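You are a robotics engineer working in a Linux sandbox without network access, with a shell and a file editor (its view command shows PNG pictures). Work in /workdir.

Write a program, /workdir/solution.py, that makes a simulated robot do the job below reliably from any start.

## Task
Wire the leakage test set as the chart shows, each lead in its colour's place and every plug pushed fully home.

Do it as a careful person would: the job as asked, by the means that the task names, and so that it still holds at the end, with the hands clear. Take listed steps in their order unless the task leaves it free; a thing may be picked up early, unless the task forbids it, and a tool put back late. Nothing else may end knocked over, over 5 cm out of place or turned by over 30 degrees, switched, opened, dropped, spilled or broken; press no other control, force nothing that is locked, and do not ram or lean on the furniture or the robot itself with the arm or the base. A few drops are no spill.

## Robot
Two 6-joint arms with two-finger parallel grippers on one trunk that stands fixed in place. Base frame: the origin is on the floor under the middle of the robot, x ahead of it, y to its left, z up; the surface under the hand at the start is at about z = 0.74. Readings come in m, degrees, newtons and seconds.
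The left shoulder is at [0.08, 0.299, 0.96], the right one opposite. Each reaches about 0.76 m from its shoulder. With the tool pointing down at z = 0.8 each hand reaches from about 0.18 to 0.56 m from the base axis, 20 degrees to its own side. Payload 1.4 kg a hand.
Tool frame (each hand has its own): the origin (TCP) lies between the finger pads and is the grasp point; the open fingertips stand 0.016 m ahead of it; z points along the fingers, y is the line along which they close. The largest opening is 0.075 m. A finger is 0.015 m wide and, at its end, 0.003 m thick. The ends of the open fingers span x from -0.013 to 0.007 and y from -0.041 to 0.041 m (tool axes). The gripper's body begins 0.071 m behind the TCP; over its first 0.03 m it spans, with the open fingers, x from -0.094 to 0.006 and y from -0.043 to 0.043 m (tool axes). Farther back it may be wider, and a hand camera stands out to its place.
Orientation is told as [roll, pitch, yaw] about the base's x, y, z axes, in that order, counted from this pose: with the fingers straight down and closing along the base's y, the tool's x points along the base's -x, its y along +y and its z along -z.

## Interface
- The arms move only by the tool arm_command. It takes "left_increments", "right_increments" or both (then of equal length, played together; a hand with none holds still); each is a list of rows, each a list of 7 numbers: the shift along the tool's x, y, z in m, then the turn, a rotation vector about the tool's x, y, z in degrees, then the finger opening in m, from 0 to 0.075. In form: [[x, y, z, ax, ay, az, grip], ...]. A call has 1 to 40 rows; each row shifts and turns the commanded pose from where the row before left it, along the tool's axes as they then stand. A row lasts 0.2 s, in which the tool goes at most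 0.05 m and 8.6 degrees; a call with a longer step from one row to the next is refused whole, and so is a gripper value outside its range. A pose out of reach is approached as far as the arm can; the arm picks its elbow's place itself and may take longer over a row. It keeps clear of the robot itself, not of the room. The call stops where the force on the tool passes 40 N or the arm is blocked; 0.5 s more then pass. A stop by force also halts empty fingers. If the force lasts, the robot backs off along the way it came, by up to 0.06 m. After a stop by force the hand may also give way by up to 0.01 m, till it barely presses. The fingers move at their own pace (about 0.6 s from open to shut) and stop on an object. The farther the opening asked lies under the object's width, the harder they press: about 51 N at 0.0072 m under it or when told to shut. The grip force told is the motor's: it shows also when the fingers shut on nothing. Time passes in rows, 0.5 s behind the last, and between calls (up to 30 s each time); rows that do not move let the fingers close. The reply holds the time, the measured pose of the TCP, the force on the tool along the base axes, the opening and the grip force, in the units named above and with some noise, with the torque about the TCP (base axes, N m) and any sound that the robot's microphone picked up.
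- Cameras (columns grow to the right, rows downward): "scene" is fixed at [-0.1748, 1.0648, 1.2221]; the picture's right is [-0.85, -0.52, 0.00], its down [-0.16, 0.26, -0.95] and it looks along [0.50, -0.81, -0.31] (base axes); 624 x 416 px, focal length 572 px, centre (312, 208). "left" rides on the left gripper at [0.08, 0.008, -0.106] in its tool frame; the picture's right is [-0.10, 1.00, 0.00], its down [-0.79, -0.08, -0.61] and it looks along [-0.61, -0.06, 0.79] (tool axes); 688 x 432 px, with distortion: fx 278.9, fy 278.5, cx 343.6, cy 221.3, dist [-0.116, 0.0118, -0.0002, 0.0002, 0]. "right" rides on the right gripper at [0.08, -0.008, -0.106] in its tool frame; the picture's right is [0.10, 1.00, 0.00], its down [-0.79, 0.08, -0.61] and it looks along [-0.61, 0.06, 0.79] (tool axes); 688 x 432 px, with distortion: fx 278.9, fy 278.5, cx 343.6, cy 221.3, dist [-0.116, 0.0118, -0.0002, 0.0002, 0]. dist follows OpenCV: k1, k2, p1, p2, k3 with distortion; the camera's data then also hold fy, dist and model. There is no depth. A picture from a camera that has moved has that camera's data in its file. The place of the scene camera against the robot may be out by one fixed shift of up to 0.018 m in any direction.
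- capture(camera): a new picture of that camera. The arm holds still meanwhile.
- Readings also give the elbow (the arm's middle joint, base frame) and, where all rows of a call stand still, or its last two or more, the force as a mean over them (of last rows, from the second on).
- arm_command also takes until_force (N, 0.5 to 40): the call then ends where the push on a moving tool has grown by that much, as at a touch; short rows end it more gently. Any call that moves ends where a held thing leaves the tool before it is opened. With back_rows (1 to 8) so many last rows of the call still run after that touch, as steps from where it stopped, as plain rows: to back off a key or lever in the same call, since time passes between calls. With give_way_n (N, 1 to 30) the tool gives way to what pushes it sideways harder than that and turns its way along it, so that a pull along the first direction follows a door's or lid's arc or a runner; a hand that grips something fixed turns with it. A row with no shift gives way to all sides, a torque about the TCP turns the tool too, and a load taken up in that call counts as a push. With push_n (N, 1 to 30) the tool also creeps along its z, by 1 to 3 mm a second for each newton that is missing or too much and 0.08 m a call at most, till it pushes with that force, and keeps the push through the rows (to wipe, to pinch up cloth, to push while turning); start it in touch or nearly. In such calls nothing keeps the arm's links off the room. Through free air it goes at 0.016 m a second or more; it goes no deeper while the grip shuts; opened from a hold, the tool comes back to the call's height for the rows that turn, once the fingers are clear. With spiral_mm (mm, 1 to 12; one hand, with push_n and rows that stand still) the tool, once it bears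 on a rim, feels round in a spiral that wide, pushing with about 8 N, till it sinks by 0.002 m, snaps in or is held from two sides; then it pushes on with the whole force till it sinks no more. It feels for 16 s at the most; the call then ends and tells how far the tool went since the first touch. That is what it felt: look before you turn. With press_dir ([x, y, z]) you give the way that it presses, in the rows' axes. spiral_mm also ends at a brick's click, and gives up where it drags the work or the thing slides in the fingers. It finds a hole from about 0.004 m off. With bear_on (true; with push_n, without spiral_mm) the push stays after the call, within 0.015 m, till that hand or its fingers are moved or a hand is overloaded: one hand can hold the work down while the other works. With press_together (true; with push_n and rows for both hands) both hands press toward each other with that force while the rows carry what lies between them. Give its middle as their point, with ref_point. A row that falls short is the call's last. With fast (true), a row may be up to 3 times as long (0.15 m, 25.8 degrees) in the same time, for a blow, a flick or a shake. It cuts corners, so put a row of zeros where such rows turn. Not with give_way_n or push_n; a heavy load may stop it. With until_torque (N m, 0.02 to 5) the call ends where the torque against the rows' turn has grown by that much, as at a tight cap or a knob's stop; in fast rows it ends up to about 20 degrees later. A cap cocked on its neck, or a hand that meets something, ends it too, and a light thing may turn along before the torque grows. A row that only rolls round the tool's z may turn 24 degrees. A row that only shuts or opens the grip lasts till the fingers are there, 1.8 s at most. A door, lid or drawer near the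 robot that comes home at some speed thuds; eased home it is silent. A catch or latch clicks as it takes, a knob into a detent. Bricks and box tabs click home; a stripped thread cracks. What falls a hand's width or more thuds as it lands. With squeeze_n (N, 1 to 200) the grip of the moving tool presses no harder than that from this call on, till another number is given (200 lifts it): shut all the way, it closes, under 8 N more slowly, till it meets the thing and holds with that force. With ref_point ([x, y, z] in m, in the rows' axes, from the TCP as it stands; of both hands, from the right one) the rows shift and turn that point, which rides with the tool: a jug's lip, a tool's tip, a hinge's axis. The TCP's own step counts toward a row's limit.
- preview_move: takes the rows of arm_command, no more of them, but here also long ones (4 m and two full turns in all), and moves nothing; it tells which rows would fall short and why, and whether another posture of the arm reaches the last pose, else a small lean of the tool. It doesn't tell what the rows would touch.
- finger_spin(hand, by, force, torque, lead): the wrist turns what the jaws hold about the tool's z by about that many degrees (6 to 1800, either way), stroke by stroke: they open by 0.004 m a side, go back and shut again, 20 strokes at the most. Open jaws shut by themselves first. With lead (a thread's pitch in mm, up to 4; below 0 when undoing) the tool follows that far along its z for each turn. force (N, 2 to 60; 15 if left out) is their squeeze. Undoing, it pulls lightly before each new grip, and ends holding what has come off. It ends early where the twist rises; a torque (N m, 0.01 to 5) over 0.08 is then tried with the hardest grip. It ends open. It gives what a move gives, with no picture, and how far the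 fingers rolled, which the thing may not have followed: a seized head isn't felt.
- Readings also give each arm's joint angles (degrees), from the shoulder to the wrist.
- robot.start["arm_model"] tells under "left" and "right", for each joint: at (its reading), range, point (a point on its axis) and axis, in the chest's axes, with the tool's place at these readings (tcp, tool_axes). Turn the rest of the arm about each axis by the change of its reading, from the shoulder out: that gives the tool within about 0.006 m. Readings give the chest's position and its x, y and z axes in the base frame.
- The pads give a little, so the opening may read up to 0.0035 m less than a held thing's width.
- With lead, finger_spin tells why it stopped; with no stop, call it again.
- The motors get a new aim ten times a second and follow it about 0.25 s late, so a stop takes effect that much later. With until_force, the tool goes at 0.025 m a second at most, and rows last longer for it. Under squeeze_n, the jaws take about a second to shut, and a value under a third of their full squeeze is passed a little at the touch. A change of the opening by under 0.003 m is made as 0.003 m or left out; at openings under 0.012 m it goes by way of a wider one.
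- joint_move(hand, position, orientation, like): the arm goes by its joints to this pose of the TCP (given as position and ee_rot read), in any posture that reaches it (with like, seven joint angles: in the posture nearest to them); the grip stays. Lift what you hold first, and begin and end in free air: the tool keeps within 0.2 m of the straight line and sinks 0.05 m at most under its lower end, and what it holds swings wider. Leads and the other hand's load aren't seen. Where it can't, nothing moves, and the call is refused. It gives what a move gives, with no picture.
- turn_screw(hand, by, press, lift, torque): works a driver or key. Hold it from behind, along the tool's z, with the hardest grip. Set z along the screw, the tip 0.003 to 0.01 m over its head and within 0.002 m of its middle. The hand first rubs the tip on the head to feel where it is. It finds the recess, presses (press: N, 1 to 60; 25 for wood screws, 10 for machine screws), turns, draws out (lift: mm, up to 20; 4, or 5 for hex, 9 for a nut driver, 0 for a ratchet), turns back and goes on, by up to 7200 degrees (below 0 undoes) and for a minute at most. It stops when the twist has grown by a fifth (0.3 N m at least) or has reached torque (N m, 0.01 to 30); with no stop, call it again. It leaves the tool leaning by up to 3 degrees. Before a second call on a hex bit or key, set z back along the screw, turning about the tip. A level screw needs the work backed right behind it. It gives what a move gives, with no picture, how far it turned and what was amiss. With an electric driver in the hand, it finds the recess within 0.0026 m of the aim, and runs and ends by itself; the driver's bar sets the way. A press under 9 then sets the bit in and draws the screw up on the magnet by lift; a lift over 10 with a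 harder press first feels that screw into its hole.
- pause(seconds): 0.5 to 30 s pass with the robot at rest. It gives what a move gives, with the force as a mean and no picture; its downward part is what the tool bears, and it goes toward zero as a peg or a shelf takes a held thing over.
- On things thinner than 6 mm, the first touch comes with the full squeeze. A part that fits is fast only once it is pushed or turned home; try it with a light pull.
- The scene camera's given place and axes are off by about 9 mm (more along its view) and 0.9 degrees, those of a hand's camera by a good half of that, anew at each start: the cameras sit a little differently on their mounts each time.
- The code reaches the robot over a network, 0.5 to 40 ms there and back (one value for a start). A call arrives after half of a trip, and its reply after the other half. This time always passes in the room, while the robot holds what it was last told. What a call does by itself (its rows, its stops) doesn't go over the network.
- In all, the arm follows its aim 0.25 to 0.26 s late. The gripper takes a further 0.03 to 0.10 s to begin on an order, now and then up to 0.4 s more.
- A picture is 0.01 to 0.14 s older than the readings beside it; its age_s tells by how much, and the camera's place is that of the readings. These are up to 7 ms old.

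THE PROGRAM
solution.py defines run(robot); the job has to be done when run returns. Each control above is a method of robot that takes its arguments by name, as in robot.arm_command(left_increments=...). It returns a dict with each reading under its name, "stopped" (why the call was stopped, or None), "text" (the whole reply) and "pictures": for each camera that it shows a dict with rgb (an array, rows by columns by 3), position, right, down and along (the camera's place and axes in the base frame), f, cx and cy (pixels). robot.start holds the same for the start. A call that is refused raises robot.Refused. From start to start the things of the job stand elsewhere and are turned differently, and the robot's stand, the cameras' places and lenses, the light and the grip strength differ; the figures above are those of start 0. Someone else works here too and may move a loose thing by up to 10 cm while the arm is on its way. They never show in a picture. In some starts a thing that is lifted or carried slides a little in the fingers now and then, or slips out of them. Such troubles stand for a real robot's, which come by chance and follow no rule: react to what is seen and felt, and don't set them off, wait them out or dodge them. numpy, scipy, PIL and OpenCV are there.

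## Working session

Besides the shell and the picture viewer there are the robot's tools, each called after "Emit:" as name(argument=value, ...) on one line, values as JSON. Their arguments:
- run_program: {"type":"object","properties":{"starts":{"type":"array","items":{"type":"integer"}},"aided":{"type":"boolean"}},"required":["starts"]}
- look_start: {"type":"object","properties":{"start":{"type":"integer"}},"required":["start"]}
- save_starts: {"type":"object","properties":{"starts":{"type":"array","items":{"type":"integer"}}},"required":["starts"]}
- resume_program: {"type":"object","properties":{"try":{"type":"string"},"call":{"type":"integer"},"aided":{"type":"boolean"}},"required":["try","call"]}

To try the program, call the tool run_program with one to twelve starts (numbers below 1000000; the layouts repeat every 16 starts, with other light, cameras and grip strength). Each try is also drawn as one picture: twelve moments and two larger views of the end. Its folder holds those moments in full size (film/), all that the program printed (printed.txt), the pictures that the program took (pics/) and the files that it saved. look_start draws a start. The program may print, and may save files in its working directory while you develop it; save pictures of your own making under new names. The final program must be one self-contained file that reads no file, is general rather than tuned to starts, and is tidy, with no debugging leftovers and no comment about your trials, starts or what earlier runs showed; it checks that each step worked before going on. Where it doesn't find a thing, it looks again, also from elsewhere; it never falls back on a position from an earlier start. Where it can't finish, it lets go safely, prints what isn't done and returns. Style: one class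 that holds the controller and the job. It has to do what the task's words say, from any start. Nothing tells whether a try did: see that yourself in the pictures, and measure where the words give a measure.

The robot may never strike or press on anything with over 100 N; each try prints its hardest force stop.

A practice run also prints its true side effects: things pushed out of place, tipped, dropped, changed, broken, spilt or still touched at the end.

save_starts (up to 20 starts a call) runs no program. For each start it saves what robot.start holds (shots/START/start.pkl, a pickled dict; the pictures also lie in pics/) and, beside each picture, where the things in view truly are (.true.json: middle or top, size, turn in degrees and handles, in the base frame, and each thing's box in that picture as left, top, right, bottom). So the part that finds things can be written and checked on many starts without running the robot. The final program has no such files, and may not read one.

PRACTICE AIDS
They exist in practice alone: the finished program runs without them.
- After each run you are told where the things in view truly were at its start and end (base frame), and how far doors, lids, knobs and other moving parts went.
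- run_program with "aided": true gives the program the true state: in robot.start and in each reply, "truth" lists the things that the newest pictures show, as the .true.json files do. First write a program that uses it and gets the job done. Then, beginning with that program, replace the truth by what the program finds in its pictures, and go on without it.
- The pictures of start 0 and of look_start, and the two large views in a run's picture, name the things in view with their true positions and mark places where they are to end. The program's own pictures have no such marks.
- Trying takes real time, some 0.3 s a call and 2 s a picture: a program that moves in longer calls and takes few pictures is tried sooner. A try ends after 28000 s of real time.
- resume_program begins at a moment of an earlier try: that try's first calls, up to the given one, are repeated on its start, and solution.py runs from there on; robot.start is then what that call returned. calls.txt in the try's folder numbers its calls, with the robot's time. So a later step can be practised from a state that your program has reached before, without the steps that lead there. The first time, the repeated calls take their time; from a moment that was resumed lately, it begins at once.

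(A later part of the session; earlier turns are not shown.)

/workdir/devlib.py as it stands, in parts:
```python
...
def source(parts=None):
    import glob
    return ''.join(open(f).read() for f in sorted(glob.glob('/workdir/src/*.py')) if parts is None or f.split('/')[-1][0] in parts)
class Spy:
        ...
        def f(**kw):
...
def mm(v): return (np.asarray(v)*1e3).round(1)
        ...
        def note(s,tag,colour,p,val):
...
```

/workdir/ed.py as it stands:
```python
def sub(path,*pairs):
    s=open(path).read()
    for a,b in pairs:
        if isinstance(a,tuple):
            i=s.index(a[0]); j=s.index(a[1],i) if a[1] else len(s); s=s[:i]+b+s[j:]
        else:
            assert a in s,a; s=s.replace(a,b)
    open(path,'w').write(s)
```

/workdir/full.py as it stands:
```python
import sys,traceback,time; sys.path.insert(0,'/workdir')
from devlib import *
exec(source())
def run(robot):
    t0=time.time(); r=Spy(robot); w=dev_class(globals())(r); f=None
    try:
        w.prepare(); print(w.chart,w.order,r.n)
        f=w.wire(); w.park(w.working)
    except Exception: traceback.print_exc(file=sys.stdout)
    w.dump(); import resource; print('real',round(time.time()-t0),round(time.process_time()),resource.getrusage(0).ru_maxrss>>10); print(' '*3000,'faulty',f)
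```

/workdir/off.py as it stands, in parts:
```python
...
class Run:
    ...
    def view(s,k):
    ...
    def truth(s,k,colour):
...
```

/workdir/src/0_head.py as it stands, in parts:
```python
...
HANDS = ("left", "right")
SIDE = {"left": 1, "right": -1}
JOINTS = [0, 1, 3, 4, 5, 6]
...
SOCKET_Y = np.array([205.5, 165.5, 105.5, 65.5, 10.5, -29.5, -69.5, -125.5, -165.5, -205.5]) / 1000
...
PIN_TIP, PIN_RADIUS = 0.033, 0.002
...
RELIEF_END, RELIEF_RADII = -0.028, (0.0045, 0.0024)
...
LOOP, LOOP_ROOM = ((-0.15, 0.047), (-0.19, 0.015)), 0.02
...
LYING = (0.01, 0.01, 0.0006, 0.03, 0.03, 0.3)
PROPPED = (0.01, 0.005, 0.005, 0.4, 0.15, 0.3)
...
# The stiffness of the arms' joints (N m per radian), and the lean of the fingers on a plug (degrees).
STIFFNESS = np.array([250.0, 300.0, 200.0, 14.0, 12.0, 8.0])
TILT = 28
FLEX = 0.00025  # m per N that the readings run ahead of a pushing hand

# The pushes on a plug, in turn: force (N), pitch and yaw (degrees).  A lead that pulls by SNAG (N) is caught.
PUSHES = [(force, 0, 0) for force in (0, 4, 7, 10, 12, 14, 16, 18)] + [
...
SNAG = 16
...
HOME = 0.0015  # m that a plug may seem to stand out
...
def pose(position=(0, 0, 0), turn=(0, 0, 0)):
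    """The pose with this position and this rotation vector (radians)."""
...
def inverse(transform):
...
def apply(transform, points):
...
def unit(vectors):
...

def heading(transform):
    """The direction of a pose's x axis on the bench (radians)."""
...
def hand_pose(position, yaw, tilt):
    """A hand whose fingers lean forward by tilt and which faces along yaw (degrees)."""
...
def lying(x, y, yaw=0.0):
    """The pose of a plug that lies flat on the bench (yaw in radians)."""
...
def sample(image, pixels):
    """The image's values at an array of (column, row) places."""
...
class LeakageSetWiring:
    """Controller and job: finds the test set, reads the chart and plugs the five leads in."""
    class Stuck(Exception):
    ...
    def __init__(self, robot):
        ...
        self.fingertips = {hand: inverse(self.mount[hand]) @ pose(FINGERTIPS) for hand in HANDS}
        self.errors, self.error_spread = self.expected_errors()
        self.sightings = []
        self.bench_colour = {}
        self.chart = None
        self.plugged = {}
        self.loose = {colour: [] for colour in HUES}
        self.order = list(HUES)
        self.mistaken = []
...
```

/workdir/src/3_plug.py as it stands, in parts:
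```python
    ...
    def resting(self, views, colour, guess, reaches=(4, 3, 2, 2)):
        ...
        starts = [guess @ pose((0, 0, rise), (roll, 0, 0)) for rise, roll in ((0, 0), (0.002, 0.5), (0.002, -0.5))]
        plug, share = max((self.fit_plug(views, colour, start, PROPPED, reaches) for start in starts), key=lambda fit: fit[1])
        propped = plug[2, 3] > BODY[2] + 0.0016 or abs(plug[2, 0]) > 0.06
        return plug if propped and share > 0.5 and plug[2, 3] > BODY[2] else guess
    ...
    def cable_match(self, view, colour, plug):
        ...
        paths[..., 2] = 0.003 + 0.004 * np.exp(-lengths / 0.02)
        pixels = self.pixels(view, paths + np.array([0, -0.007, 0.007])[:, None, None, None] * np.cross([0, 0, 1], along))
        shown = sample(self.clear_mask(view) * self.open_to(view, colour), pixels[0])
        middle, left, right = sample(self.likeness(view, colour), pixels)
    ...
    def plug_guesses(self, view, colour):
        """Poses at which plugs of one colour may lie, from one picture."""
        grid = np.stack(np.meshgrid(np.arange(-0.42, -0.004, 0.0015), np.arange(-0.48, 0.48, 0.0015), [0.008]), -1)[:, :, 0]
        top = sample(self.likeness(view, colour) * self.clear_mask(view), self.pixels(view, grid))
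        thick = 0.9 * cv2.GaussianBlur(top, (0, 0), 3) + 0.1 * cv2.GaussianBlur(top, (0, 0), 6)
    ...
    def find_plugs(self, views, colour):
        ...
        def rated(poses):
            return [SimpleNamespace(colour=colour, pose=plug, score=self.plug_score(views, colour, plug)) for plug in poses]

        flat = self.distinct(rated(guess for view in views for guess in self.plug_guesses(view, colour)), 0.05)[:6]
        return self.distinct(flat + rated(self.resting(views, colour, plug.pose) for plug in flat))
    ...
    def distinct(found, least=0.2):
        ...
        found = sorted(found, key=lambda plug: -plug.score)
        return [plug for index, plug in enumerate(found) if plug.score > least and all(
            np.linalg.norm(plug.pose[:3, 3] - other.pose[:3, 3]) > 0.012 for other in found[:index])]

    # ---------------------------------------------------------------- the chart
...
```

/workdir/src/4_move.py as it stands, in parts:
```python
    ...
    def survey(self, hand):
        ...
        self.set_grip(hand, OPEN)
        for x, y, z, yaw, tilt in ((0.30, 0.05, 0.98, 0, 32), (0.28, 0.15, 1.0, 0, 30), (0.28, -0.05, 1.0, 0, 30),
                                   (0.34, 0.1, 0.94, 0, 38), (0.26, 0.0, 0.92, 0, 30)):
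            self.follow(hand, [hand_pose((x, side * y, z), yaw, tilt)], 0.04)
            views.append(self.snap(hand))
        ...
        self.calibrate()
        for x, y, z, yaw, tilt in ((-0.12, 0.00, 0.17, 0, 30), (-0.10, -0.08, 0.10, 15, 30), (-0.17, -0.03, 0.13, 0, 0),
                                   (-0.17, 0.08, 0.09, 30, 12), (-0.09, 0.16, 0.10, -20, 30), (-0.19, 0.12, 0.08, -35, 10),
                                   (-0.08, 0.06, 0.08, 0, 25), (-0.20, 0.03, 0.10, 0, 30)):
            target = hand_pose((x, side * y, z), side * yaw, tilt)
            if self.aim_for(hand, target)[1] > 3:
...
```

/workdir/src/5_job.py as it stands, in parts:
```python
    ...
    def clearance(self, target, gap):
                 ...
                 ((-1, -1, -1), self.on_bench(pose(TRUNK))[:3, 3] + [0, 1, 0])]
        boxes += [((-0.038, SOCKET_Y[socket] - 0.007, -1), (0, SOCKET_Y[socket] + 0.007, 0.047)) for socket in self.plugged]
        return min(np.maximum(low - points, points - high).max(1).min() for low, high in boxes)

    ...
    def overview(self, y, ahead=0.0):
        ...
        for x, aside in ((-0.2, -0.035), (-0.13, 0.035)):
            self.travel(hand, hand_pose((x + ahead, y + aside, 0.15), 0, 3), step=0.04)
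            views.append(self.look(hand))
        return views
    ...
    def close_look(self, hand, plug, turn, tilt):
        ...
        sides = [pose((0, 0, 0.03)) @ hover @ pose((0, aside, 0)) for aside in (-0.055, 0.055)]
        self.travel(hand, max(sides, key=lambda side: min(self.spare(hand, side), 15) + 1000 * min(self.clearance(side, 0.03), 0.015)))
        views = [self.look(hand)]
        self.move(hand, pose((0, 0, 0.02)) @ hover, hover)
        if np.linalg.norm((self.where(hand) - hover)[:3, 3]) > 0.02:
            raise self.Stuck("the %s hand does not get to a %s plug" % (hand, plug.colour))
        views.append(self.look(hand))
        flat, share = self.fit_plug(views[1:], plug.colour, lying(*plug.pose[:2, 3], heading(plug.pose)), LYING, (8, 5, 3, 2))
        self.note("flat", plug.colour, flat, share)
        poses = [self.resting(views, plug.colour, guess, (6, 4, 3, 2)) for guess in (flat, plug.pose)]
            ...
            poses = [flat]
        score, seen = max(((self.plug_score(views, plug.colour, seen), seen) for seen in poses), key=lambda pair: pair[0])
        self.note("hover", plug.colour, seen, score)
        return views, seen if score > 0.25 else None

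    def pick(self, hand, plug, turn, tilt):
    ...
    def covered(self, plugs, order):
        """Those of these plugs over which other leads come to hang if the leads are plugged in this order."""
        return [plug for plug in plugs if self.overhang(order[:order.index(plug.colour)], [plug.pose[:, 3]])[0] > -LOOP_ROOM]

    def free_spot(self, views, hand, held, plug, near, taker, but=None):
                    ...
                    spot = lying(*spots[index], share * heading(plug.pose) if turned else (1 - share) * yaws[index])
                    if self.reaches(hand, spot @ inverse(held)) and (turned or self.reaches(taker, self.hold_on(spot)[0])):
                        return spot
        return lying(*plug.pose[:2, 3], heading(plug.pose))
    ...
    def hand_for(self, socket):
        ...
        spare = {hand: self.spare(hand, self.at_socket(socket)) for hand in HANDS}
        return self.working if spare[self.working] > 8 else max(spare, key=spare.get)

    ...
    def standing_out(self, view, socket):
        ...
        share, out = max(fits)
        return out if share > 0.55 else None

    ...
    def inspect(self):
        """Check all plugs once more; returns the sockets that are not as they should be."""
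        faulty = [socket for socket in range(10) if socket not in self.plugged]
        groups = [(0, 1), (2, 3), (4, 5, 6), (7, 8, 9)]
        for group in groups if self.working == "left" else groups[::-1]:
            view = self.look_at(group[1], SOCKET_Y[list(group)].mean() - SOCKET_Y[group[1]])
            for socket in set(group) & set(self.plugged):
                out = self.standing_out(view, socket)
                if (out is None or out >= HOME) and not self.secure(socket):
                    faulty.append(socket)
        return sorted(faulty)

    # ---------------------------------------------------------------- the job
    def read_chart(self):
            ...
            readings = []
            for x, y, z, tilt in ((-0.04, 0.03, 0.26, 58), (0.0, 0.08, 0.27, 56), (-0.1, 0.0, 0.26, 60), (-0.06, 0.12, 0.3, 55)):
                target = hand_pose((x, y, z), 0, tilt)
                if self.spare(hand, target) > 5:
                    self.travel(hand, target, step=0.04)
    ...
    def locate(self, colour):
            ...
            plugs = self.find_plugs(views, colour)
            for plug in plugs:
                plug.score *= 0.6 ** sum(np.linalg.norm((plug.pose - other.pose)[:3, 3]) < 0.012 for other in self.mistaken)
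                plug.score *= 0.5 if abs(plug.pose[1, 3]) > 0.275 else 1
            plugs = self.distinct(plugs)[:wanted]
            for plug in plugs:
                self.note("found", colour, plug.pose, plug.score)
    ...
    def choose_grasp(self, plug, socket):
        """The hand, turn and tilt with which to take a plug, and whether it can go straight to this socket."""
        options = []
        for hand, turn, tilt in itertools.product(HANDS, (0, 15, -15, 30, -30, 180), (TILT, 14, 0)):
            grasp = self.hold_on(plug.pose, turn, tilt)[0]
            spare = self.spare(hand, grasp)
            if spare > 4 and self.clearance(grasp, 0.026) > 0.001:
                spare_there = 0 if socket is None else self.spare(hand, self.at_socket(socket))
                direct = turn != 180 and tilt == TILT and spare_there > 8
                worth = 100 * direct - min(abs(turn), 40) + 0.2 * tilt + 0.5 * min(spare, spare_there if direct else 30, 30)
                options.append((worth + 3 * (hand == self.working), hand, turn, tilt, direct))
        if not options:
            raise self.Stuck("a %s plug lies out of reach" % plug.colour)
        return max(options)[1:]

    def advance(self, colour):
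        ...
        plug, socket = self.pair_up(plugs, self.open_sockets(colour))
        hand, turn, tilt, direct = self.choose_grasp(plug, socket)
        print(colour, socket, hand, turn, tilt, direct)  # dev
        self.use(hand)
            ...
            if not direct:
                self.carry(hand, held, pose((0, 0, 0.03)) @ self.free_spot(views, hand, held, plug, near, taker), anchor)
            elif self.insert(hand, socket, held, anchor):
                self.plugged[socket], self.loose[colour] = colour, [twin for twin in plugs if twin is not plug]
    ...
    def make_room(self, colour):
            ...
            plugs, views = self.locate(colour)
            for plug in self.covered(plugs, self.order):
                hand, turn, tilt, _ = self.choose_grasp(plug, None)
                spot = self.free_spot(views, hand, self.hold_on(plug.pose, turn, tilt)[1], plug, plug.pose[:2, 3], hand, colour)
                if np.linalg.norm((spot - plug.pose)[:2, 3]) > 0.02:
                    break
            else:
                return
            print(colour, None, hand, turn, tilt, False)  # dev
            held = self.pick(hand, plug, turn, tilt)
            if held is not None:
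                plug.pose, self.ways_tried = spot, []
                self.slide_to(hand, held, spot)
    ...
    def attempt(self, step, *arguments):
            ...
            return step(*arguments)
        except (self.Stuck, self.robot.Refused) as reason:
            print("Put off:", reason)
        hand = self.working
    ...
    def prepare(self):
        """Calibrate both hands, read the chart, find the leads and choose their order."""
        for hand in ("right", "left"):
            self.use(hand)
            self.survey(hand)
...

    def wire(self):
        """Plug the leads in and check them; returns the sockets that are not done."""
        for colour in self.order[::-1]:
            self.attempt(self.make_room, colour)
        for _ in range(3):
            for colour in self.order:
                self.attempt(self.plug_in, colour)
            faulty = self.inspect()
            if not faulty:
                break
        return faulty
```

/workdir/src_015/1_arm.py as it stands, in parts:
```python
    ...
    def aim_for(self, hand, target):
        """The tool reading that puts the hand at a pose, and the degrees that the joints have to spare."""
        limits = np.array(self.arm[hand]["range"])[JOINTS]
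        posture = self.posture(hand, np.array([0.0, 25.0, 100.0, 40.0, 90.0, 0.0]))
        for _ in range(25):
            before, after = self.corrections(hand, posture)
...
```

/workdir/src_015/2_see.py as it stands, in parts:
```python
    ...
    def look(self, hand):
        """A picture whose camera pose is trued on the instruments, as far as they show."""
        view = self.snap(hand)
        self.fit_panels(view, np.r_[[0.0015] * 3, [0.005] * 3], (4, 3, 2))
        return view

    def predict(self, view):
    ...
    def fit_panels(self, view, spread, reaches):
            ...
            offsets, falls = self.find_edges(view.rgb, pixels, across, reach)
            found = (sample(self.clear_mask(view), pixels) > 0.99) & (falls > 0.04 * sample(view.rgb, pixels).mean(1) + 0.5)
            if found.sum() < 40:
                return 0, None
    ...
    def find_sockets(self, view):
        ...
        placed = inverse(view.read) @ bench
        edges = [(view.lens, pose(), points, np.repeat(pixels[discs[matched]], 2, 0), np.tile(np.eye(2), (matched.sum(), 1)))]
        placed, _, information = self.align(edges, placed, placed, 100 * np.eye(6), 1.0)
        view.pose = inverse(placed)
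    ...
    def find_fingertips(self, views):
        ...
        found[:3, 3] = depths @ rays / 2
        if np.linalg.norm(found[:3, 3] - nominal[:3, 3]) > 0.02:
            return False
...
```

```bash
cd /workdir; export OMP_NUM_THREADS=1; cat > t23.py <<'E'
from off import *
import os
def relook(w,v):
    p0=v.pose.copy(); fits=[]
    for slack,aside,reaches in ((1,0,(4,3,2)),(2.5,0,(8,5,3,2)),(2.5,-.005,(5,3,2)),(2.5,.005,(5,3,2))):
        v.pose=pose((0,aside,0))@p0
        c=w.fit_panels(v,slack*np.r_[[.0015]*3,[.005]*3],reaches)[0]
        fits.append((c if slack==1 else .8*c-5,len(fits),v.pose))
    return max(fits,key=lambda f:f[0])
def quality(r,k,v):
    w=r.w; out=[]
    for c in HUES:
        if c=='black': continue
        for p in r.truth(k,c):
            if p[0,3]>-.02 and abs(p[2,3]-.04)<.003 or abs(p[2,3]-.04)<.002 and abs(np.abs(SOCKET_Y-p[1,3]).min())<.002 and p[0,3]>-.03:
                p=w.seat(np.abs(SOCKET_Y-p[1,3]).argmin())
            best=0
            for fl in (0,np.pi/2,np.pi,-np.pi/2):
                q=p@pose((.0085,0,0))@pose(turn=(0,0,fl))@pose((-.0085,0,0))
                u=w.pixels(v,q[:3,3])
                if not(20<u[0]<668 and 20<u[1]<412): continue
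                pts,nr,kinds=w.plug_outline(apply(inverse(q),v.pose[:3,3]))
                i,o=(sample(w.likeness(v,c),w.pixels(v,apply(q,(pts+s*nr)[kinds==0]))).mean() for s in(-.0015,.0015))
                best=max(best,i-o)
            if best: out.append(best)
    return sum(out)
t0=time.time();n=0
for d in sorted(sum([glob.glob('/workdir/runs/'+a+'*') for a in sys.argv[1:]],[])):
    r=Run(d.split('/')[-1]); w=r.w
    for k,V in enumerate(r.V):
        if k<20 or not V['truth']: continue
        h=V['pose']@V['tips']
        v=r.view(k); p0=v.pose.copy(); t=time.time()
        c,i,p=relook(w,v); n+=1; t0+=0
        dp=(p@V['tips']-h)[:3,3]
        if i and np.linalg.norm(dp)>.0015:
            v.pose=p0; a=quality(r,k,v); v.pose=p; b=quality(r,k,v)
            print(d[-7:],k,V['hand'][0],mm(h[:3,3]),i,round(c),mm(dp),'%.2f %.2f'%(a,b),'WORSE' if b<a-.05 else '', '%.2f'%(time.time()-t))
E
python3 t23.py 018 017
```

```text
_start0 64 l [-162.7 -117.6   85.6] 3 108 [ 4.6  5.8 -3.1] 0.17 2.92  0.06
_start0 65 l [-108.1  -99.8   54.4] 3 84 [ 2.3  1.9 -1.5] 0.42 2.91  0.05
_start0 66 l [-114.8 -104.9    3. ] 3 53 [ 3.2  3.6 -0.8] 0.47 2.71  0.07
_start0 104 l [-191.8 -217.1   84. ] 1 42 [ 3.5  3.2 -1.3] 0.18 1.83  0.04
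_start0 105 l [-136.4 -195.6   53.2] 3 57 [ 3.9  5.  -1. ] 0.14 1.87  0.04
_start0 106 l [-143.8 -200.9    6.8] 3 34 [ 4.3  4.8 -1. ] 0.02 1.14  0.03
_start0 107 l [-147.6 -190.4   44.5] 3 52 [ 2.4  3.6 -1.7] 0.24 1.91  0.04
_start0 140 l [-156.3  164.     3.9] 1 34 [ 3.7 -2.6  1.7] 1.08 2.32  0.06
_start0 182 r [-194.3 -201.5    7.8] 1 32 [ 0.4 -2.7  1.1] 1.48 3.75  0.07
start18 179 l [ -76.7 -200.5   56.5] 1 73 [ 4.3  1.1 -2.4] 0.09 0.86  0.04
start18 180 l [ -83.6 -197.3   12.6] 3 61 [ 3.2  2.5 -1.7] 0.22 1.89  0.05
start10 140 l [-75.3 219.5  14.5] 1 31 [ 4.2 -2.4  0.2] 1.50 1.64  0.05
start16 53 l [-103.2  -74.9    4.9] 1 34 [2.4 2.6 0.2] 1.17 4.76  0.08
start16 61 l [-109.1 -102.8   54.6] 1 93 [ 2.3  2.5 -1.7] 0.32 2.95  0.06
start16 62 l [-111.8 -106.4    6.8] 3 61 [ 3.4  3.7 -0.6] 0.12 1.69  0.06
start16 96 l [-190.1 -207.1   83.9] 1 41 [ 3.1  3.4 -0.9] 0.10 1.00  0.03
start16 97 l [-133.9 -195.3   54.4] 3 43 [ 3.7  5.  -0.7] 0.14 1.88  0.04
start16 98 l [-139.2 -197.6    6.2] 3 32 [4.1 4.  0.3] 0.04 0.93  0.02
start16 99 l [-141.7 -187.4   43.6] 3 37 [ 2.2  4.1 -1.1] 0.26 1.96  0.04
start16 124 l [-144.2  178.3   70. ] 1 49 [ 1.  -1.8 -0.7] 1.24 2.71  0.07
start16 125 l [-143.1  183.4   12.8] 1 28 [ 3.5 -1.9 -0.5] 1.25 1.87  0.05
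start16 131 l [-160.9  225.8   24.7] 1 32 [ 2.2 -3.2 -0.5] 0.87 1.95  0.05
start16 150 l [ -37.3 -207.7   97.2] 3 61 [-0.9  7.   0.5] 0.45 4.47  0.08
start16 151 l [ -40.6 -180.2   94.3] 1 38 [ 5.2 -1.9 -6.1] 0.79 0.79  0.09
start16 153 l [ -47.3 -197.4   83.9] 3 61 [-4.3  5.2 -4.4] 1.12 4.85  0.09
start16 154 l [-198.  -153.7  154.5] 2 25 [-0.5 -9.1  1. ] 0.36 0.51  0.11
start16 192 l [-146.1 -233.1  153.3] 2 8 [-1.3 -5.8 -4.4] 0.44 0.03 WORSE 0.10
start31 79 l [-83.5 -59.4  55.1] 3 75 [ 3.4  4.5 -2.3] 0.05 1.54  0.06
start31 81 l [-81.5 -60.5  38.1] 3 73 [-2.4  4.4  0.7] 0.44 1.39  0.06
start34 63 l [-126.1 -132.7   85.9] 3 105 [ 2.5  4.5 -2.1] 0.13 2.91  0.06
start34 64 l [ -75.3 -106.2   52.5] 1 67 [2.2 2.1 1.5] 1.24 2.91  0.06
start34 65 l [ -77.5 -109.3    7.3] 1 42 [ 2.7  2.5 -0.5] 0.41 2.32  0.06
start34 132 l [-108.4  206.7    4. ] 1 21 [ 0.8 -2.1  0.7] 1.22 2.32  0.05
_start4 131 l [-87.9 226.7  13.5] 1 23 [ 1.9 -1.4  1.4] 0.91 1.92  0.04
_start9 82 r [-102.3   -9.     5.6] 1 51 [-1.7 -2.7 -0.1] 1.91 2.31  0.09
```

```bash
cd /workdir; export OMP_NUM_THREADS=1; cp -r src src_018; cat > e1.py <<'E'
from ed import sub
sub('src/0_head.py',
('''STIFFNESS = np.array([250.0, 300.0, 200.0, 14.0, 12.0, 8.0])
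''','''STIFFNESS = np.array([250.0, 300.0, 200.0, 14.0, 12.0, 8.0])
LEAST_BEND = 22  # degrees that an elbow stays from being straight
'''))
sub('src/1_arm.py',
('''        limits = np.array(self.arm[hand]["range"])[JOINTS]
''','''        limits = np.array(self.arm[hand]["range"])[JOINTS]
        limits[2, 0] = LEAST_BEND
'''))
sub('src/2_see.py',
('''        """A picture whose camera pose is trued on the instruments, as far as they show."""
        view = self.snap(hand)
        self.fit_panels(view, np.r_[[0.0015] * 3, [0.005] * 3], (4, 3, 2))
        return view
''','''        """A picture whose camera pose is trued on the instruments, as far as they show.  Where an
        empty hand turns out to be off its place, the arm's calibration learns from that."""
        view = self.snap(hand)
        predicted, fits = view.pose, []
        for slack, aside, reaches in ((1, 0, (4, 3, 2)), (2.5, 0, (8, 5, 3, 2)), (2.5, -0.005, (5, 3, 2)), (2.5, 0.005, (5, 3, 2))):
            view.pose = pose((0, aside, 0)) @ predicted
            count, information = self.fit_panels(view, slack * np.r_[[0.0015] * 3, [0.005] * 3], reaches)
            fits.append((count if slack == 1 else 0.8 * count - 5, information, view.pose))
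        count, information, view.pose = max(fits, key=lambda fit: fit[0])
        miss = np.linalg.norm(((view.pose - predicted) @ self.fingertips[hand])[:3, 3])
        print("   look %d %.1f" % (count, miss * 1e3), file=open("trace.txt", "a"))  # dev
        if count > 50 and miss > 0.002 and self.grip[hand] > 0:
            self.sightings.append(self.sighting(view, information))
            self.calibrate()
        return view
'''))
sub('src/5_job.py',
('''            self.travel(hand, hand_pose((x + ahead, y + aside, 0.15), 0, 3), step=0.04)
''','''            targets = [hand_pose((x + ahead, y + aside, 0.15), 0, tilt) for tilt in (3, 12, 24)]
            self.travel(hand, max(targets, key=lambda target: min(self.aim_for(hand, target)[1], 3)), step=0.04)
'''),
('''        return self.working if spare[self.working] > 8 else max(spare, key=spare.get)''',
'''        return self.working if spare[self.working] > 20 else max(spare, key=spare.get)'''),
('''share > 0.55 else None''','''share > 0.47 else None'''),
('''                plug.score *= 0.5 if abs(plug.pose[1, 3]) > 0.275 else 1
''','''                plug.score *= 0.5 if abs(plug.pose[1, 3]) > 0.275 else 1
                plug.score *= apply(plug.pose, [[PIN_TIP, 0, 0], [RELIEF_END, 0, 0]])[:, 0].max() < 0.008
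'''),
('''        """The hand, turn and tilt with which to take a plug, and whether it can go straight to this socket."""''',
'''        """The hand, turn and tilt with which to take a plug at this pose and whether it can go straight to
        this socket, or None if no hand gets at it."""'''),
('''            grasp = self.hold_on(plug.pose, turn, tilt)[0]
            spare = self.spare(hand, grasp)
''','''            grasp = self.hold_on(plug, turn, tilt)[0]
            spare = self.spare(hand, grasp)
'''),
('''        if not options:
            raise self.Stuck("a %s plug lies out of reach" % plug.colour)
        return max(options)[1:]
''','''        return max(options)[1:] if options else None

    def draw_out(self, plug):
        """Pull a plug that the fingers cannot get at into the open by its cable."""
        for back in (0.02, 0.03, 0.045, 0.06):
            cable = lying(*apply(plug.pose, [-back, 0, 0])[:2], heading(plug.pose))
            choice = self.choose_grasp(cable, None)
            if choice:
                break
        else:
            raise self.Stuck("a %s plug lies out of reach" % plug.colour)
        hand, turn, tilt, _ = choice
        print(plug.colour, "DRAW", hand, turn, tilt, False)  # dev
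        self.use(hand)
        self.grip[hand] = 0.024
        pinch = pose((0, 0, -0.002)) @ self.hold_on(cable, turn, tilt)[0]
        self.travel(hand, pose((0, 0, 0.05)) @ pinch)
        pinch = self.as_seen(self.look(hand), pinch)
        if not self.move(hand, pose((0, 0, 0.002)) @ pinch, step=0.005, until_force=SNAG):
            self.settle(hand, pinch, 0.0015)
        self.set_grip(hand, 0.0)
        way = np.r_[-0.14, np.clip(pinch[1, 3], -0.15, 0.15), 0.015] - pinch[:3, 3]
        self.shift(hand, 0.06 * unit(way), until_force=SNAG)
        self.let_go(hand)
'''),
('''        hand, turn, tilt, direct = self.choose_grasp(plug, socket)
''','''        choice = self.choose_grasp(plug.pose, socket)
        if choice is None:
            self.draw_out(plug)
            return
        hand, turn, tilt, direct = choice
'''),
('''            for plug in self.covered(plugs, self.order):
                hand, turn, tilt, _ = self.choose_grasp(plug, None)
                spot = self.free_spot(views, hand, self.hold_on(plug.pose, turn, tilt)[1], plug, plug.pose[:2, 3], hand, colour)
                if np.linalg.norm((spot - plug.pose)[:2, 3]) > 0.02:
                    break
            else:
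                return
''','''            for plug in self.covered(plugs, self.order):
                choice = self.choose_grasp(plug.pose, None)
                if choice:
                    hand, turn, tilt, _ = choice
                    held = self.hold_on(plug.pose, turn, tilt)[1]
                    spot = self.free_spot(views, hand, held, plug, plug.pose[:2, 3], hand, colour)
                    if np.linalg.norm((spot - plug.pose)[:2, 3]) > 0.02:
                        break
            else:
                return
'''))
E
python3 e1.py; cat src/*.py > /tmp/all.py; python3 chk.py /tmp/all.py; cat > t22.py <<'E'
from off import *
r=Run('018_start16'); w=r.w; w.plugged={}
for x in (.49,.54):
  for y in (-.072,-.022,.028,.078,.128):
    w.errors[:2]=x,y
    print(x,y,[round(w.spare('left',w.at_socket(s))) for s in range(10)],[round(w.spare('right',w.at_socket(s))) for s in range(10)])
    print('   chart',[[round(w.spare(h,hand_pose((a,b,z),0,t))) for a,b,z,t in ((-0.04, 0.03, 0.26, 58), (0.0, 0.08, 0.27, 56), (-0.1, 0.0, 0.26, 60), (-0.06, 0.12, 0.3, 55))] for h in HANDS])
    print('   survey',[[round(w.aim_for(h,hand_pose((a,SIDE[h]*b,z),SIDE[h]*yaw,t))[1]) for a,b,z,yaw,t in ((-0.12, 0.00, 0.17, 0, 30), (-0.10, -0.08, 0.10, 15, 30), (-0.17, -0.03, 0.13, 0, 0),(-0.17, 0.08, 0.09, 30, 12), (-0.09, 0.16, 0.10, -20, 30), (-0.19, 0.12, 0.08, -35, 10),(-0.08, 0.06, 0.08, 0, 25), (-0.20, 0.03, 0.10, 0, 30))] for h in HANDS])
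E
python3 t22.py
```

```text
missing attrs ['note'] unused methods ['prepare', 'wire']
unused globals ['LeakageSetWiring']
long lines 9 total 1477
0.49 -0.072 [68, 64, 58, 52, 32, 1, -90, -90, -90, -90] [-90, 20, 45, 50, 57, 60, 63, 65, 63, 62]
   chart [[42, 43, 37, 43], [53, 41, 50, 27]]
   survey [[35, -90, -90, 37, 58, 54, 55, 54], [50, 47, 26, 49, 47, 46, 62, 40]]
0.49 -0.022 [63, 68, 63, 59, 51, 36, 13, -90, -90, -90] [-90, -90, 25, 42, 51, 56, 59, 63, 65, 64]
   chart [[48, 55, 40, 47], [50, 20, 45, -90]]
   survey [[43, 26, 18, 43, 52, 57, 61, 59], [45, 39, 21, 46, 50, 52, 62, 49]]
0.49 0.028 [59, 62, 68, 64, 58, 53, 40, 4, -90, -90] [-90, -90, -90, 18, 43, 49, 54, 60, 63, 65]
   chart [[52, 59, 42, 50], [41, -90, 42, -90]]
   survey [[49, 41, 25, 49, 47, 51, 66, 51], [40, 28, 14, 42, 55, 52, 57, 58]]
0.49 0.078 [57, 59, 64, 68, 64, 59, 54, 37, 14, -90] [-90, -90, -90, -90, 20, 39, 48, 55, 59, 62]
   chart [[57, 62, 46, 53], [16, -90, 39, -90]]
   survey [[53, 50, 30, 53, 44, 45, 61, 41], [33, -90, -3, 37, 61, 49, 50, 52]]
0.49 0.128 [58, 58, 60, 63, 68, 64, 60, 53, 40, 21] [-90, -90, -90, -90, -90, 12, 35, 49, 54, 58]
   chart [[58, 64, 51, 54], [-90, -90, 25, -90]]
   survey [[57, 57, 33, 48, 43, 41, 55, 33], [21, -90, -90, 31, 66, 44, 42, 45]]
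0.54 -0.072 [63, 60, 47, 34, -90, -90, -90, -90, -90, -90] [-90, -90, 25, 40, 51, 55, 58, 61, 62, 62]
   chart [[30, 28, 35, 44], [56, 24, 55, 9]]
   survey [[30, -90, -90, 37, 70, 50, 48, 55], [49, 45, 20, 46, 60, 52, 61, 48]]
0.54 -0.022 [66, 64, 58, 50, 32, 6, -90, -90, -90, -90] [-90, -90, -90, 19, 41, 50, 54, 58, 60, 62]
   chart [[47, 43, 44, 49], [46, -90, 50, -90]]
   survey [[41, -90, 2, 43, 63, 54, 57, 61], [44, 35, 13, 43, 62, 51, 57, 56]]
0.54 0.028 [69, 67, 63, 59, 48, 35, 14, -90, -90, -90] [-90, -90, -90, -90, 20, 37, 48, 54, 57, 60]
   chart [[56, 54, 47, 52], [28, -90, 46, -90]]
   survey [[48, 35, 18, 47, 59, 56, 62, 58], [38, 9, 1, 39, 67, 48, 52, 59]]
0.54 0.078 [70, 69, 66, 63, 58, 50, 38, 7, -90, -90] [-90, -90, -90, -90, -90, 13, 33, 49, 53, 56]
   chart [[60, 61, 51, 55], [-90, -90, 40, -90]]
   survey [[53, 47, 24, 51, 56, 56, 67, 49], [29, -90, -90, 33, 66, 45, 45, 53]]
0.54 0.128 [70, 70, 68, 67, 63, 59, 52, 35, 15, -90] [-90, -90, -90, -90, -90, -90, 0, 34, 46, 52]
   chart [[66, 64, 57, 56], [-90, -90, 12, -90]]
   survey [[56, 55, 28, 54, 55, 53, 68, 41], [-90, -90, -90, 26, 62, 40, 28, 45]]
```

```bash
cd /workdir; export OMP_NUM_THREADS=1; cat > e1.py <<'E'
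from ed import sub
sub('src/5_job.py',
('''            for plug in plugs:
                self.note("found"''','''            for plug in plugs:  # dev
                self.note("found"'''),
('''        except (self.Stuck, self.robot.Refused) as reason:
            print("Put off:", reason)''','''        except (self.Stuck, self.robot.Refused, np.linalg.LinAlgError) as reason:
            print("A step did not work:", reason)'''),
('''        """Calibrate both hands, read the chart, find the leads and choose their order."""
''','''        """Calibrate both hands, read the chart, find the leads and choose their order."""
        self.errors, self.sightings = self.expected_errors()[0], []
'''),
(('''    def wire(self):''','''        return faulty
'''),'''    def wire(self):
        """Plug the leads in and check them, in up to three rounds."""
        for colour in self.order[::-1]:
            self.attempt(self.make_room, colour)
        for _ in range(3):
            for colour in self.order:
                self.attempt(self.plug_in, colour)
            self.attempt(self.inspect)
            if len(self.checked) == len(SOCKET_Y):
                break

    def do_job(self):
        """Do the whole job, take the hands clear and tell what is not done."""
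        for _ in range(2):
            if self.chart is None:
                self.attempt(self.prepare)
        if self.chart:
            self.wire()
        self.attempt(self.park, self.working)
        if self.chart is None:
            print("Not done: no lead is plugged in, as the test set or its chart could not be made out.")
            return
        for socket, colour in enumerate(self.chart):
            if socket not in self.checked:
                print("Not done: no %s plug was seen fully home in socket %d from the left." % (colour, socket + 1))
'''),
('''        """Check all plugs once more; returns the sockets that are not as they should be."""
        faulty = [socket for socket in range(10) if socket not in self.plugged]
''','''        """Look at all plugs once more and note the sockets in which they are fully home."""
        self.checked = set()
'''),
('''                if (out is None or out >= HOME) and not self.secure(socket):
                    faulty.append(socket)
        return sorted(faulty)
''','''                if out is not None and out < HOME or self.secure(socket):
                    self.checked.add(socket)
'''))
sub('src/1_arm.py',
('''        self.errors, self.error_spread = self.expected_errors()
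''','''        self.errors = self.expected_errors()[0]
'''),
('''        self.plugged = {}
''','''        self.plugged = {}
        self.checked = set()
'''))
E
python3 e1.py; tail -32 src/5_job.py; cat > build.py <<'E'
"""build the single file"""
import glob,re,sys
src=''.join(open(f).read().rstrip('\n')+'\n\n' for f in sorted(glob.glob('/workdir/src/*.py')))
L=[l for l in src.split('\n') if not (l.endswith('# dev') or l.strip().startswith(('self.note(','print("   ')))]
s=re.sub(r'\n\n\n+(    )',r'\n\n\1','\n'.join(L)).rstrip('\n')
s+='\n\n\ndef run(robot):\n    LeakageSetWiring(robot).do_job()\n'
open(sys.argv[1],'w').write(s); compile(s,'x','exec')
for i,l in enumerate(s.split('\n')):
    if len(l)>120: print(i+1,len(l),l.strip()[:70])
E
python3 build.py final.py; python3 chk.py final.py; grep -n error_spread src/*
```

```text
        for colour in HUES:
            self.loose[colour] = self.distinct(found[colour], 0.42)[:2]
        plugs = sum(self.loose.values(), [])
        self.order = list(min(itertools.permutations(HUES),
                              key=lambda order: len(self.covered(plugs, order)) + 1.5 * (order != tuple(HUES))))

    def wire(self):
        """Plug the leads in and check them, in up to three rounds."""
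        for colour in self.order[::-1]:
            self.attempt(self.make_room, colour)
        for _ in range(3):
            for colour in self.order:
                self.attempt(self.plug_in, colour)
            self.attempt(self.inspect)
            if len(self.checked) == len(SOCKET_Y):
                break

    def do_job(self):
        """Do the whole job, take the hands clear and tell what is not done."""
        for _ in range(2):
            if self.chart is None:
                self.attempt(self.prepare)
        if self.chart:
            self.wire()
        self.attempt(self.park, self.working)
        if self.chart is None:
            print("Not done: no lead is plugged in, as the test set or its chart could not be made out.")
            return
        for socket, colour in enumerate(self.chart):
            if socket not in self.checked:
                print("Not done: no %s plug was seen fully home in socket %d from the left." % (colour, socket + 1))
        return faulty
279 132 for slack, aside, reaches in ((1, 0, (4, 3, 2)), (2.5, 0, (8, 5, 3, 2)
416 124 found = (sample(self.clear_mask(view), pixels) > 0.99) & (falls > 0.04
489 126 edges = [(view.lens, pose(), points, np.repeat(pixels[discs[matched]],
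645 126 plug, share = max((self.fit_plug(views, colour, start, PROPPED, reache
669 122 pixels = self.pixels(view, paths + np.array([0, -0.007, 0.007])[:, Non
677 124 grid = np.stack(np.meshgrid(np.arange(-0.42, -0.004, 0.0015), np.arang
706 124 return [SimpleNamespace(colour=colour, pose=plug, score=self.plug_scor
822 123 (-0.17, 0.08, 0.09, 30, 12), (-0.09, 0.16, 0.10, -20, 30), (-0.19, 0.1
876 124 boxes += [((-0.038, SOCKET_Y[socket] - 0.007, -1), (0, SOCKET_Y[socket
982 135 self.travel(hand, max(sides, key=lambda side: min(self.spare(hand, sid
988 126 flat, share = self.fit_plug(views[1:], plug.colour, lying(*plug.pose[:
992 122 score, seen = max(((self.plug_score(views, plug.colour, seen), seen) f
1082 125 return [plug for plug in plugs if self.overhang(order[:order.index(plu
1103 123 if self.reaches(hand, spot @ inverse(held)) and (turned or self.reache
1270 129 for x, y, z, tilt in ((-0.04, 0.03, 0.26, 58), (0.0, 0.08, 0.27, 56), 
1298 124 plug.score *= 0.6 ** sum(np.linalg.norm((plug.pose - other.pose)[:3, 3
1331 124 worth = 100 * direct - min(abs(turn), 40) + 0.2 * tilt + 0.5 * min(spa
1376 121 self.carry(hand, held, pose((0, 0, 0.03)) @ self.free_spot(views, hand
missing attrs [] unused methods ['do_job']
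unused globals ['run']
do_job undefined ['faulty'] unused []
long lines 6 total 1474
src/0_head.py:152:        self.errors, self.error_spread = self.expected_errors()Traceback (most recent call last):
  File "/workdir/e1.py", line 51, in <module>
    sub('src/1_arm.py',
    ~~~^^^^^^^^^^^^^^^^
    ('''        self.errors, self.error_spread = self.expected_errors()
    ^^^^^^^^^^^^^^^^^^^^^^^^^^^^^^^^^^^^^^^^^^^^^^^^^^^^^^^^^^^^^^^^^^^
    ...<4 lines>...
            self.checked = set()
            ^^^^^^^^^^^^^^^^^^^^
    '''))
    ^^^^^
  File "/workdir/ed.py", line 7, in sub
    assert a in s,a; s=s.replace(a,b)
           ^^^^^^
AssertionError:         self.errors, self.error_spread = self.expected_errors()
```

```bash
cd /workdir; export OMP_NUM_THREADS=1; cat > e1.py <<'E'
from ed import sub
sub('src/0_head.py',
('''        self.errors, self.error_spread = self.expected_errors()
''','''        self.errors = self.expected_errors()[0]
'''),
('''        self.plugged = {}
''','''        self.plugged = {}
        self.checked = set()
''')) if 'error_spread' in open('src/0_head.py').read() else 0
E
grep -n "def __init__\|def tool_reading\|self.plugged = {}" src/*; head -5 src/1_arm.py; tail -5 src/0_head.py
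```

```text
src/0_head.py:143:    def __init__(self, robot):
src/0_head.py:156:        self.plugged = {}
src/1_arm.py:3:    def tool_reading(self, hand):
    # ---------------------------------------------------------------- the arms and their errors

    def tool_reading(self, hand):
        result = pose(self.reading[hand + "_position"])
        angles = self.reading[hand + "_ee_rot"]
        self.order = list(HUES)
        self.mistaken = []
        self.ways_tried = []
        self.working = HANDS[0]
```

```bash
cd /workdir; export OMP_NUM_THREADS=1; cat >> e1.py <<'E'
sub('src/2_see.py',
('''        for slack, aside, reaches in ((1, 0, (4, 3, 2)), (2.5, 0, (8, 5, 3, 2)), (2.5, -0.005, (5, 3, 2)), (2.5, 0.005, (5, 3, 2))):
''','''        for slack, aside, reaches in ((1, 0, (4, 3, 2)), (2.5, 0, (8, 5, 3, 2)),
                                      (2.5, -0.005, (5, 3, 2)), (2.5, 0.005, (5, 3, 2))):
'''),
('''            found = (sample(self.clear_mask(view), pixels) > 0.99) & (falls > 0.04 * sample(view.rgb, pixels).mean(1) + 0.5)
''','''            found = falls > 0.04 * sample(view.rgb, pixels).mean(1) + 0.5
            found &= sample(self.clear_mask(view), pixels) > 0.99
'''),
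('''        edges = [(view.lens, pose(), points, np.repeat(pixels[discs[matched]], 2, 0), np.tile(np.eye(2), (matched.sum(), 1)))]
''','''        targets = np.repeat(pixels[discs[matched]], 2, 0)
        edges = [(view.lens, pose(), points, targets, np.tile(np.eye(2), (matched.sum(), 1)))]
'''))
sub('src/3_plug.py',
('''        plug, share = max((self.fit_plug(views, colour, start, PROPPED, reaches) for start in starts), key=lambda fit: fit[1])
''','''        fits = [self.fit_plug(views, colour, start, PROPPED, reaches) for start in starts]
        plug, share = max(fits, key=lambda fit: fit[1])
'''),
('''        pixels = self.pixels(view, paths + np.array([0, -0.007, 0.007])[:, None, None, None] * np.cross([0, 0, 1], along))
''','''        beside = 0.007 * np.cross([0, 0, 1], along)
        pixels = self.pixels(view, np.array([paths, paths - beside, paths + beside]))
'''),
('''        grid = np.stack(np.meshgrid(np.arange(-0.42, -0.004, 0.0015), np.arange(-0.48, 0.48, 0.0015), [0.008]), -1)[:, :, 0]
''','''        axes = np.arange(-0.42, -0.004, 0.0015), np.arange(-0.48, 0.48, 0.0015), [0.008]
        grid = np.stack(np.meshgrid(*axes), -1)[:, :, 0]
'''),
('''            return [SimpleNamespace(colour=colour, pose=plug, score=self.plug_score(views, colour, plug)) for plug in poses]
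''','''            return [SimpleNamespace(colour=colour, pose=plug, score=self.plug_score(views, colour, plug))
                    for plug in poses]
'''))
sub('src/4_move.py',
('''        for x, y, z, yaw, tilt in ((-0.12, 0.00, 0.17, 0, 30), (-0.10, -0.08, 0.10, 15, 30), (-0.17, -0.03, 0.13, 0, 0),
                                   (-0.17, 0.08, 0.09, 30, 12), (-0.09, 0.16, 0.10, -20, 30), (-0.19, 0.12, 0.08, -35, 10),
                                   (-0.08, 0.06, 0.08, 0, 25), (-0.20, 0.03, 0.10, 0, 30)):
''','''        for x, y, z, yaw, tilt in SURVEY_POSES:
'''),
('''        for x, y, z, yaw, tilt in ((0.30, 0.05, 0.98, 0, 32), (0.28, 0.15, 1.0, 0, 30), (0.28, -0.05, 1.0, 0, 30),
                                   (0.34, 0.1, 0.94, 0, 38), (0.26, 0.0, 0.92, 0, 30)):
''','''        for x, y, z, yaw, tilt in SEARCH_POSES:
'''))
sub('src/0_head.py',
('''# The pushes on a plug''','''# The left hand's poses (x, y, z, yaw, tilt) to find the test set (base frame), then to calibrate and to read
# the chart (bench frame).  The right hand searches and calibrates in their mirror images.
SEARCH_POSES = ((0.30, 0.05, 0.98, 0, 32), (0.28, 0.15, 1.0, 0, 30), (0.28, -0.05, 1.0, 0, 30),
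                (0.34, 0.1, 0.94, 0, 38), (0.26, 0.0, 0.92, 0, 30))
SURVEY_POSES = ((-0.12, 0.00, 0.17, 0, 30), (-0.10, -0.08, 0.10, 15, 30), (-0.17, -0.03, 0.13, 0, 0),
                (-0.17, 0.08, 0.09, 30, 12), (-0.09, 0.16, 0.10, -20, 30), (-0.19, 0.12, 0.08, -35, 10),
                (-0.08, 0.06, 0.08, 0, 25), (-0.20, 0.03, 0.10, 0, 30))
CHART_POSES = ((-0.04, 0.03, 0.26, 0, 58), (0.0, 0.08, 0.27, 0, 56), (-0.1, 0.0, 0.26, 0, 60),
               (-0.06, 0.12, 0.3, 0, 55))

# The pushes on a plug'''))
sub('src/5_job.py',
('''        return faulty
''',''),
('''            for socket in set(group) & set(self.plugged):
                out = self.standing_out(view, socket)
                if out is not None and out < HOME or self.secure(socket):
''','''            for socket in group:
                out = self.standing_out(view, socket)
                if out is not None:
                    self.plugged[socket] = self.chart[socket]
                if socket in self.plugged and (out is not None and out < HOME or self.secure(socket)):
'''),
('''        boxes += [((-0.038, SOCKET_Y[socket] - 0.007, -1), (0, SOCKET_Y[socket] + 0.007, 0.047)) for socket in self.plugged]
''','''        boxes += [((-0.038, y - 0.007, -1), (0, y + 0.007, 0.047)) for y in SOCKET_Y[list(self.plugged)]]
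'''),
('''        self.travel(hand, max(sides, key=lambda side: min(self.spare(hand, side), 15) + 1000 * min(self.clearance(side, 0.03), 0.015)))
''','''        room = [min(self.spare(hand, side), 15) + min(1000 * self.clearance(side, 0.03), 15) for side in sides]
        self.travel(hand, sides[np.argmax(room)])
'''),
('''        flat, share = self.fit_plug(views[1:], plug.colour, lying(*plug.pose[:2, 3], heading(plug.pose)), LYING, (8, 5, 3, 2))
''','''        flat = lying(*plug.pose[:2, 3], heading(plug.pose))
        flat, share = self.fit_plug(views[1:], plug.colour, flat, LYING, (8, 5, 3, 2))
'''),
('''        score, seen = max(((self.plug_score(views, plug.colour, seen), seen) for seen in poses), key=lambda pair: pair[0])
        self.note("hover", plug.colour, seen, score)
        return views, seen if score > 0.25 else None
''','''        scores = [self.plug_score(views, plug.colour, seen) for seen in poses]
        self.note("hover", plug.colour, poses[np.argmax(scores)], max(scores))
        return views, poses[np.argmax(scores)] if max(scores) > 0.25 else None
'''),
('''        return [plug for plug in plugs if self.overhang(order[:order.index(plug.colour)], [plug.pose[:, 3]])[0] > -LOOP_ROOM]
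''','''        return [plug for plug in plugs
                if self.overhang(order[:order.index(plug.colour)], [plug.pose[:, 3]])[0] > -LOOP_ROOM]
'''),
('''                    if self.reaches(hand, spot @ inverse(held)) and (turned or self.reaches(taker, self.hold_on(spot)[0])):
''','''                    if self.reaches(hand, spot @ inverse(held)) and (
                            turned or self.reaches(taker, self.hold_on(spot)[0])):
'''),
('''            for x, y, z, tilt in ((-0.04, 0.03, 0.26, 58), (0.0, 0.08, 0.27, 56), (-0.1, 0.0, 0.26, 60), (-0.06, 0.12, 0.3, 55)):
                target = hand_pose((x, y, z), 0, tilt)
''','''            for x, y, z, yaw, tilt in CHART_POSES:
                target = hand_pose((x, y, z), yaw, tilt)
'''),
('''                plug.score *= 0.6 ** sum(np.linalg.norm((plug.pose - other.pose)[:3, 3]) < 0.012 for other in self.mistaken)
''','''                plug.score *= 0.6 ** sum(distance(plug.pose, other.pose) < 0.012 for other in self.mistaken)
'''),
('''                worth = 100 * direct - min(abs(turn), 40) + 0.2 * tilt + 0.5 * min(spare, spare_there if direct else 30, 30)
''','''                spare = min(spare, spare_there if direct else 30, 30)
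                worth = 100 * direct - min(abs(turn), 40) + 0.2 * tilt + 0.5 * spare
'''),
('''                self.carry(hand, held, pose((0, 0, 0.03)) @ self.free_spot(views, hand, held, plug, near, taker), anchor)
''','''                spot = self.free_spot(views, hand, held, plug, near, taker)
                self.carry(hand, held, pose((0, 0, 0.03)) @ spot, anchor)
'''),
('''        if np.linalg.norm((self.where(hand) - hover)[:3, 3]) > 0.02:''','''        if distance(self.where(hand), hover) > 0.02:'''))
sub('src/3_plug.py',
('''        return [plug for index, plug in enumerate(found) if plug.score > least and all(
            np.linalg.norm(plug.pose[:3, 3] - other.pose[:3, 3]) > 0.012 for other in found[:index])]
''','''        return [plug for index, plug in enumerate(found)
                if plug.score > least and all(distance(plug.pose, other.pose) > 0.012 for other in found[:index])]
'''))
sub('src/2_see.py',
('''        miss = np.linalg.norm(((view.pose - predicted) @ self.fingertips[hand])[:3, 3])
''','''        miss = distance(self.hand_in(view), predicted @ self.fingertips[hand])
'''),
('''        if np.linalg.norm(found[:3, 3] - nominal[:3, 3]) > 0.02:''','''        if distance(found, nominal) > 0.02:'''))
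sub('src/0_head.py',
('''def heading(transform):''','''def distance(first, second):
    """How far the origins of two poses are apart."""
    return np.linalg.norm(first[:3, 3] - second[:3, 3])


def heading(transform):'''))
sub('full.py',
('''        w.prepare(); print(w.chart,w.order,r.n)
        f=w.wire(); w.park(w.working)
''','''        w.do_job(); print(w.order); f=sorted(set(range(10))-w.checked)
'''))
E
python3 e1.py; python3 build.py final.py; python3 chk.py final.py; cp full.py solution.py
```

```text
missing attrs [] unused methods ['do_job']
unused globals ['run']
long lines 0 total 1501
```

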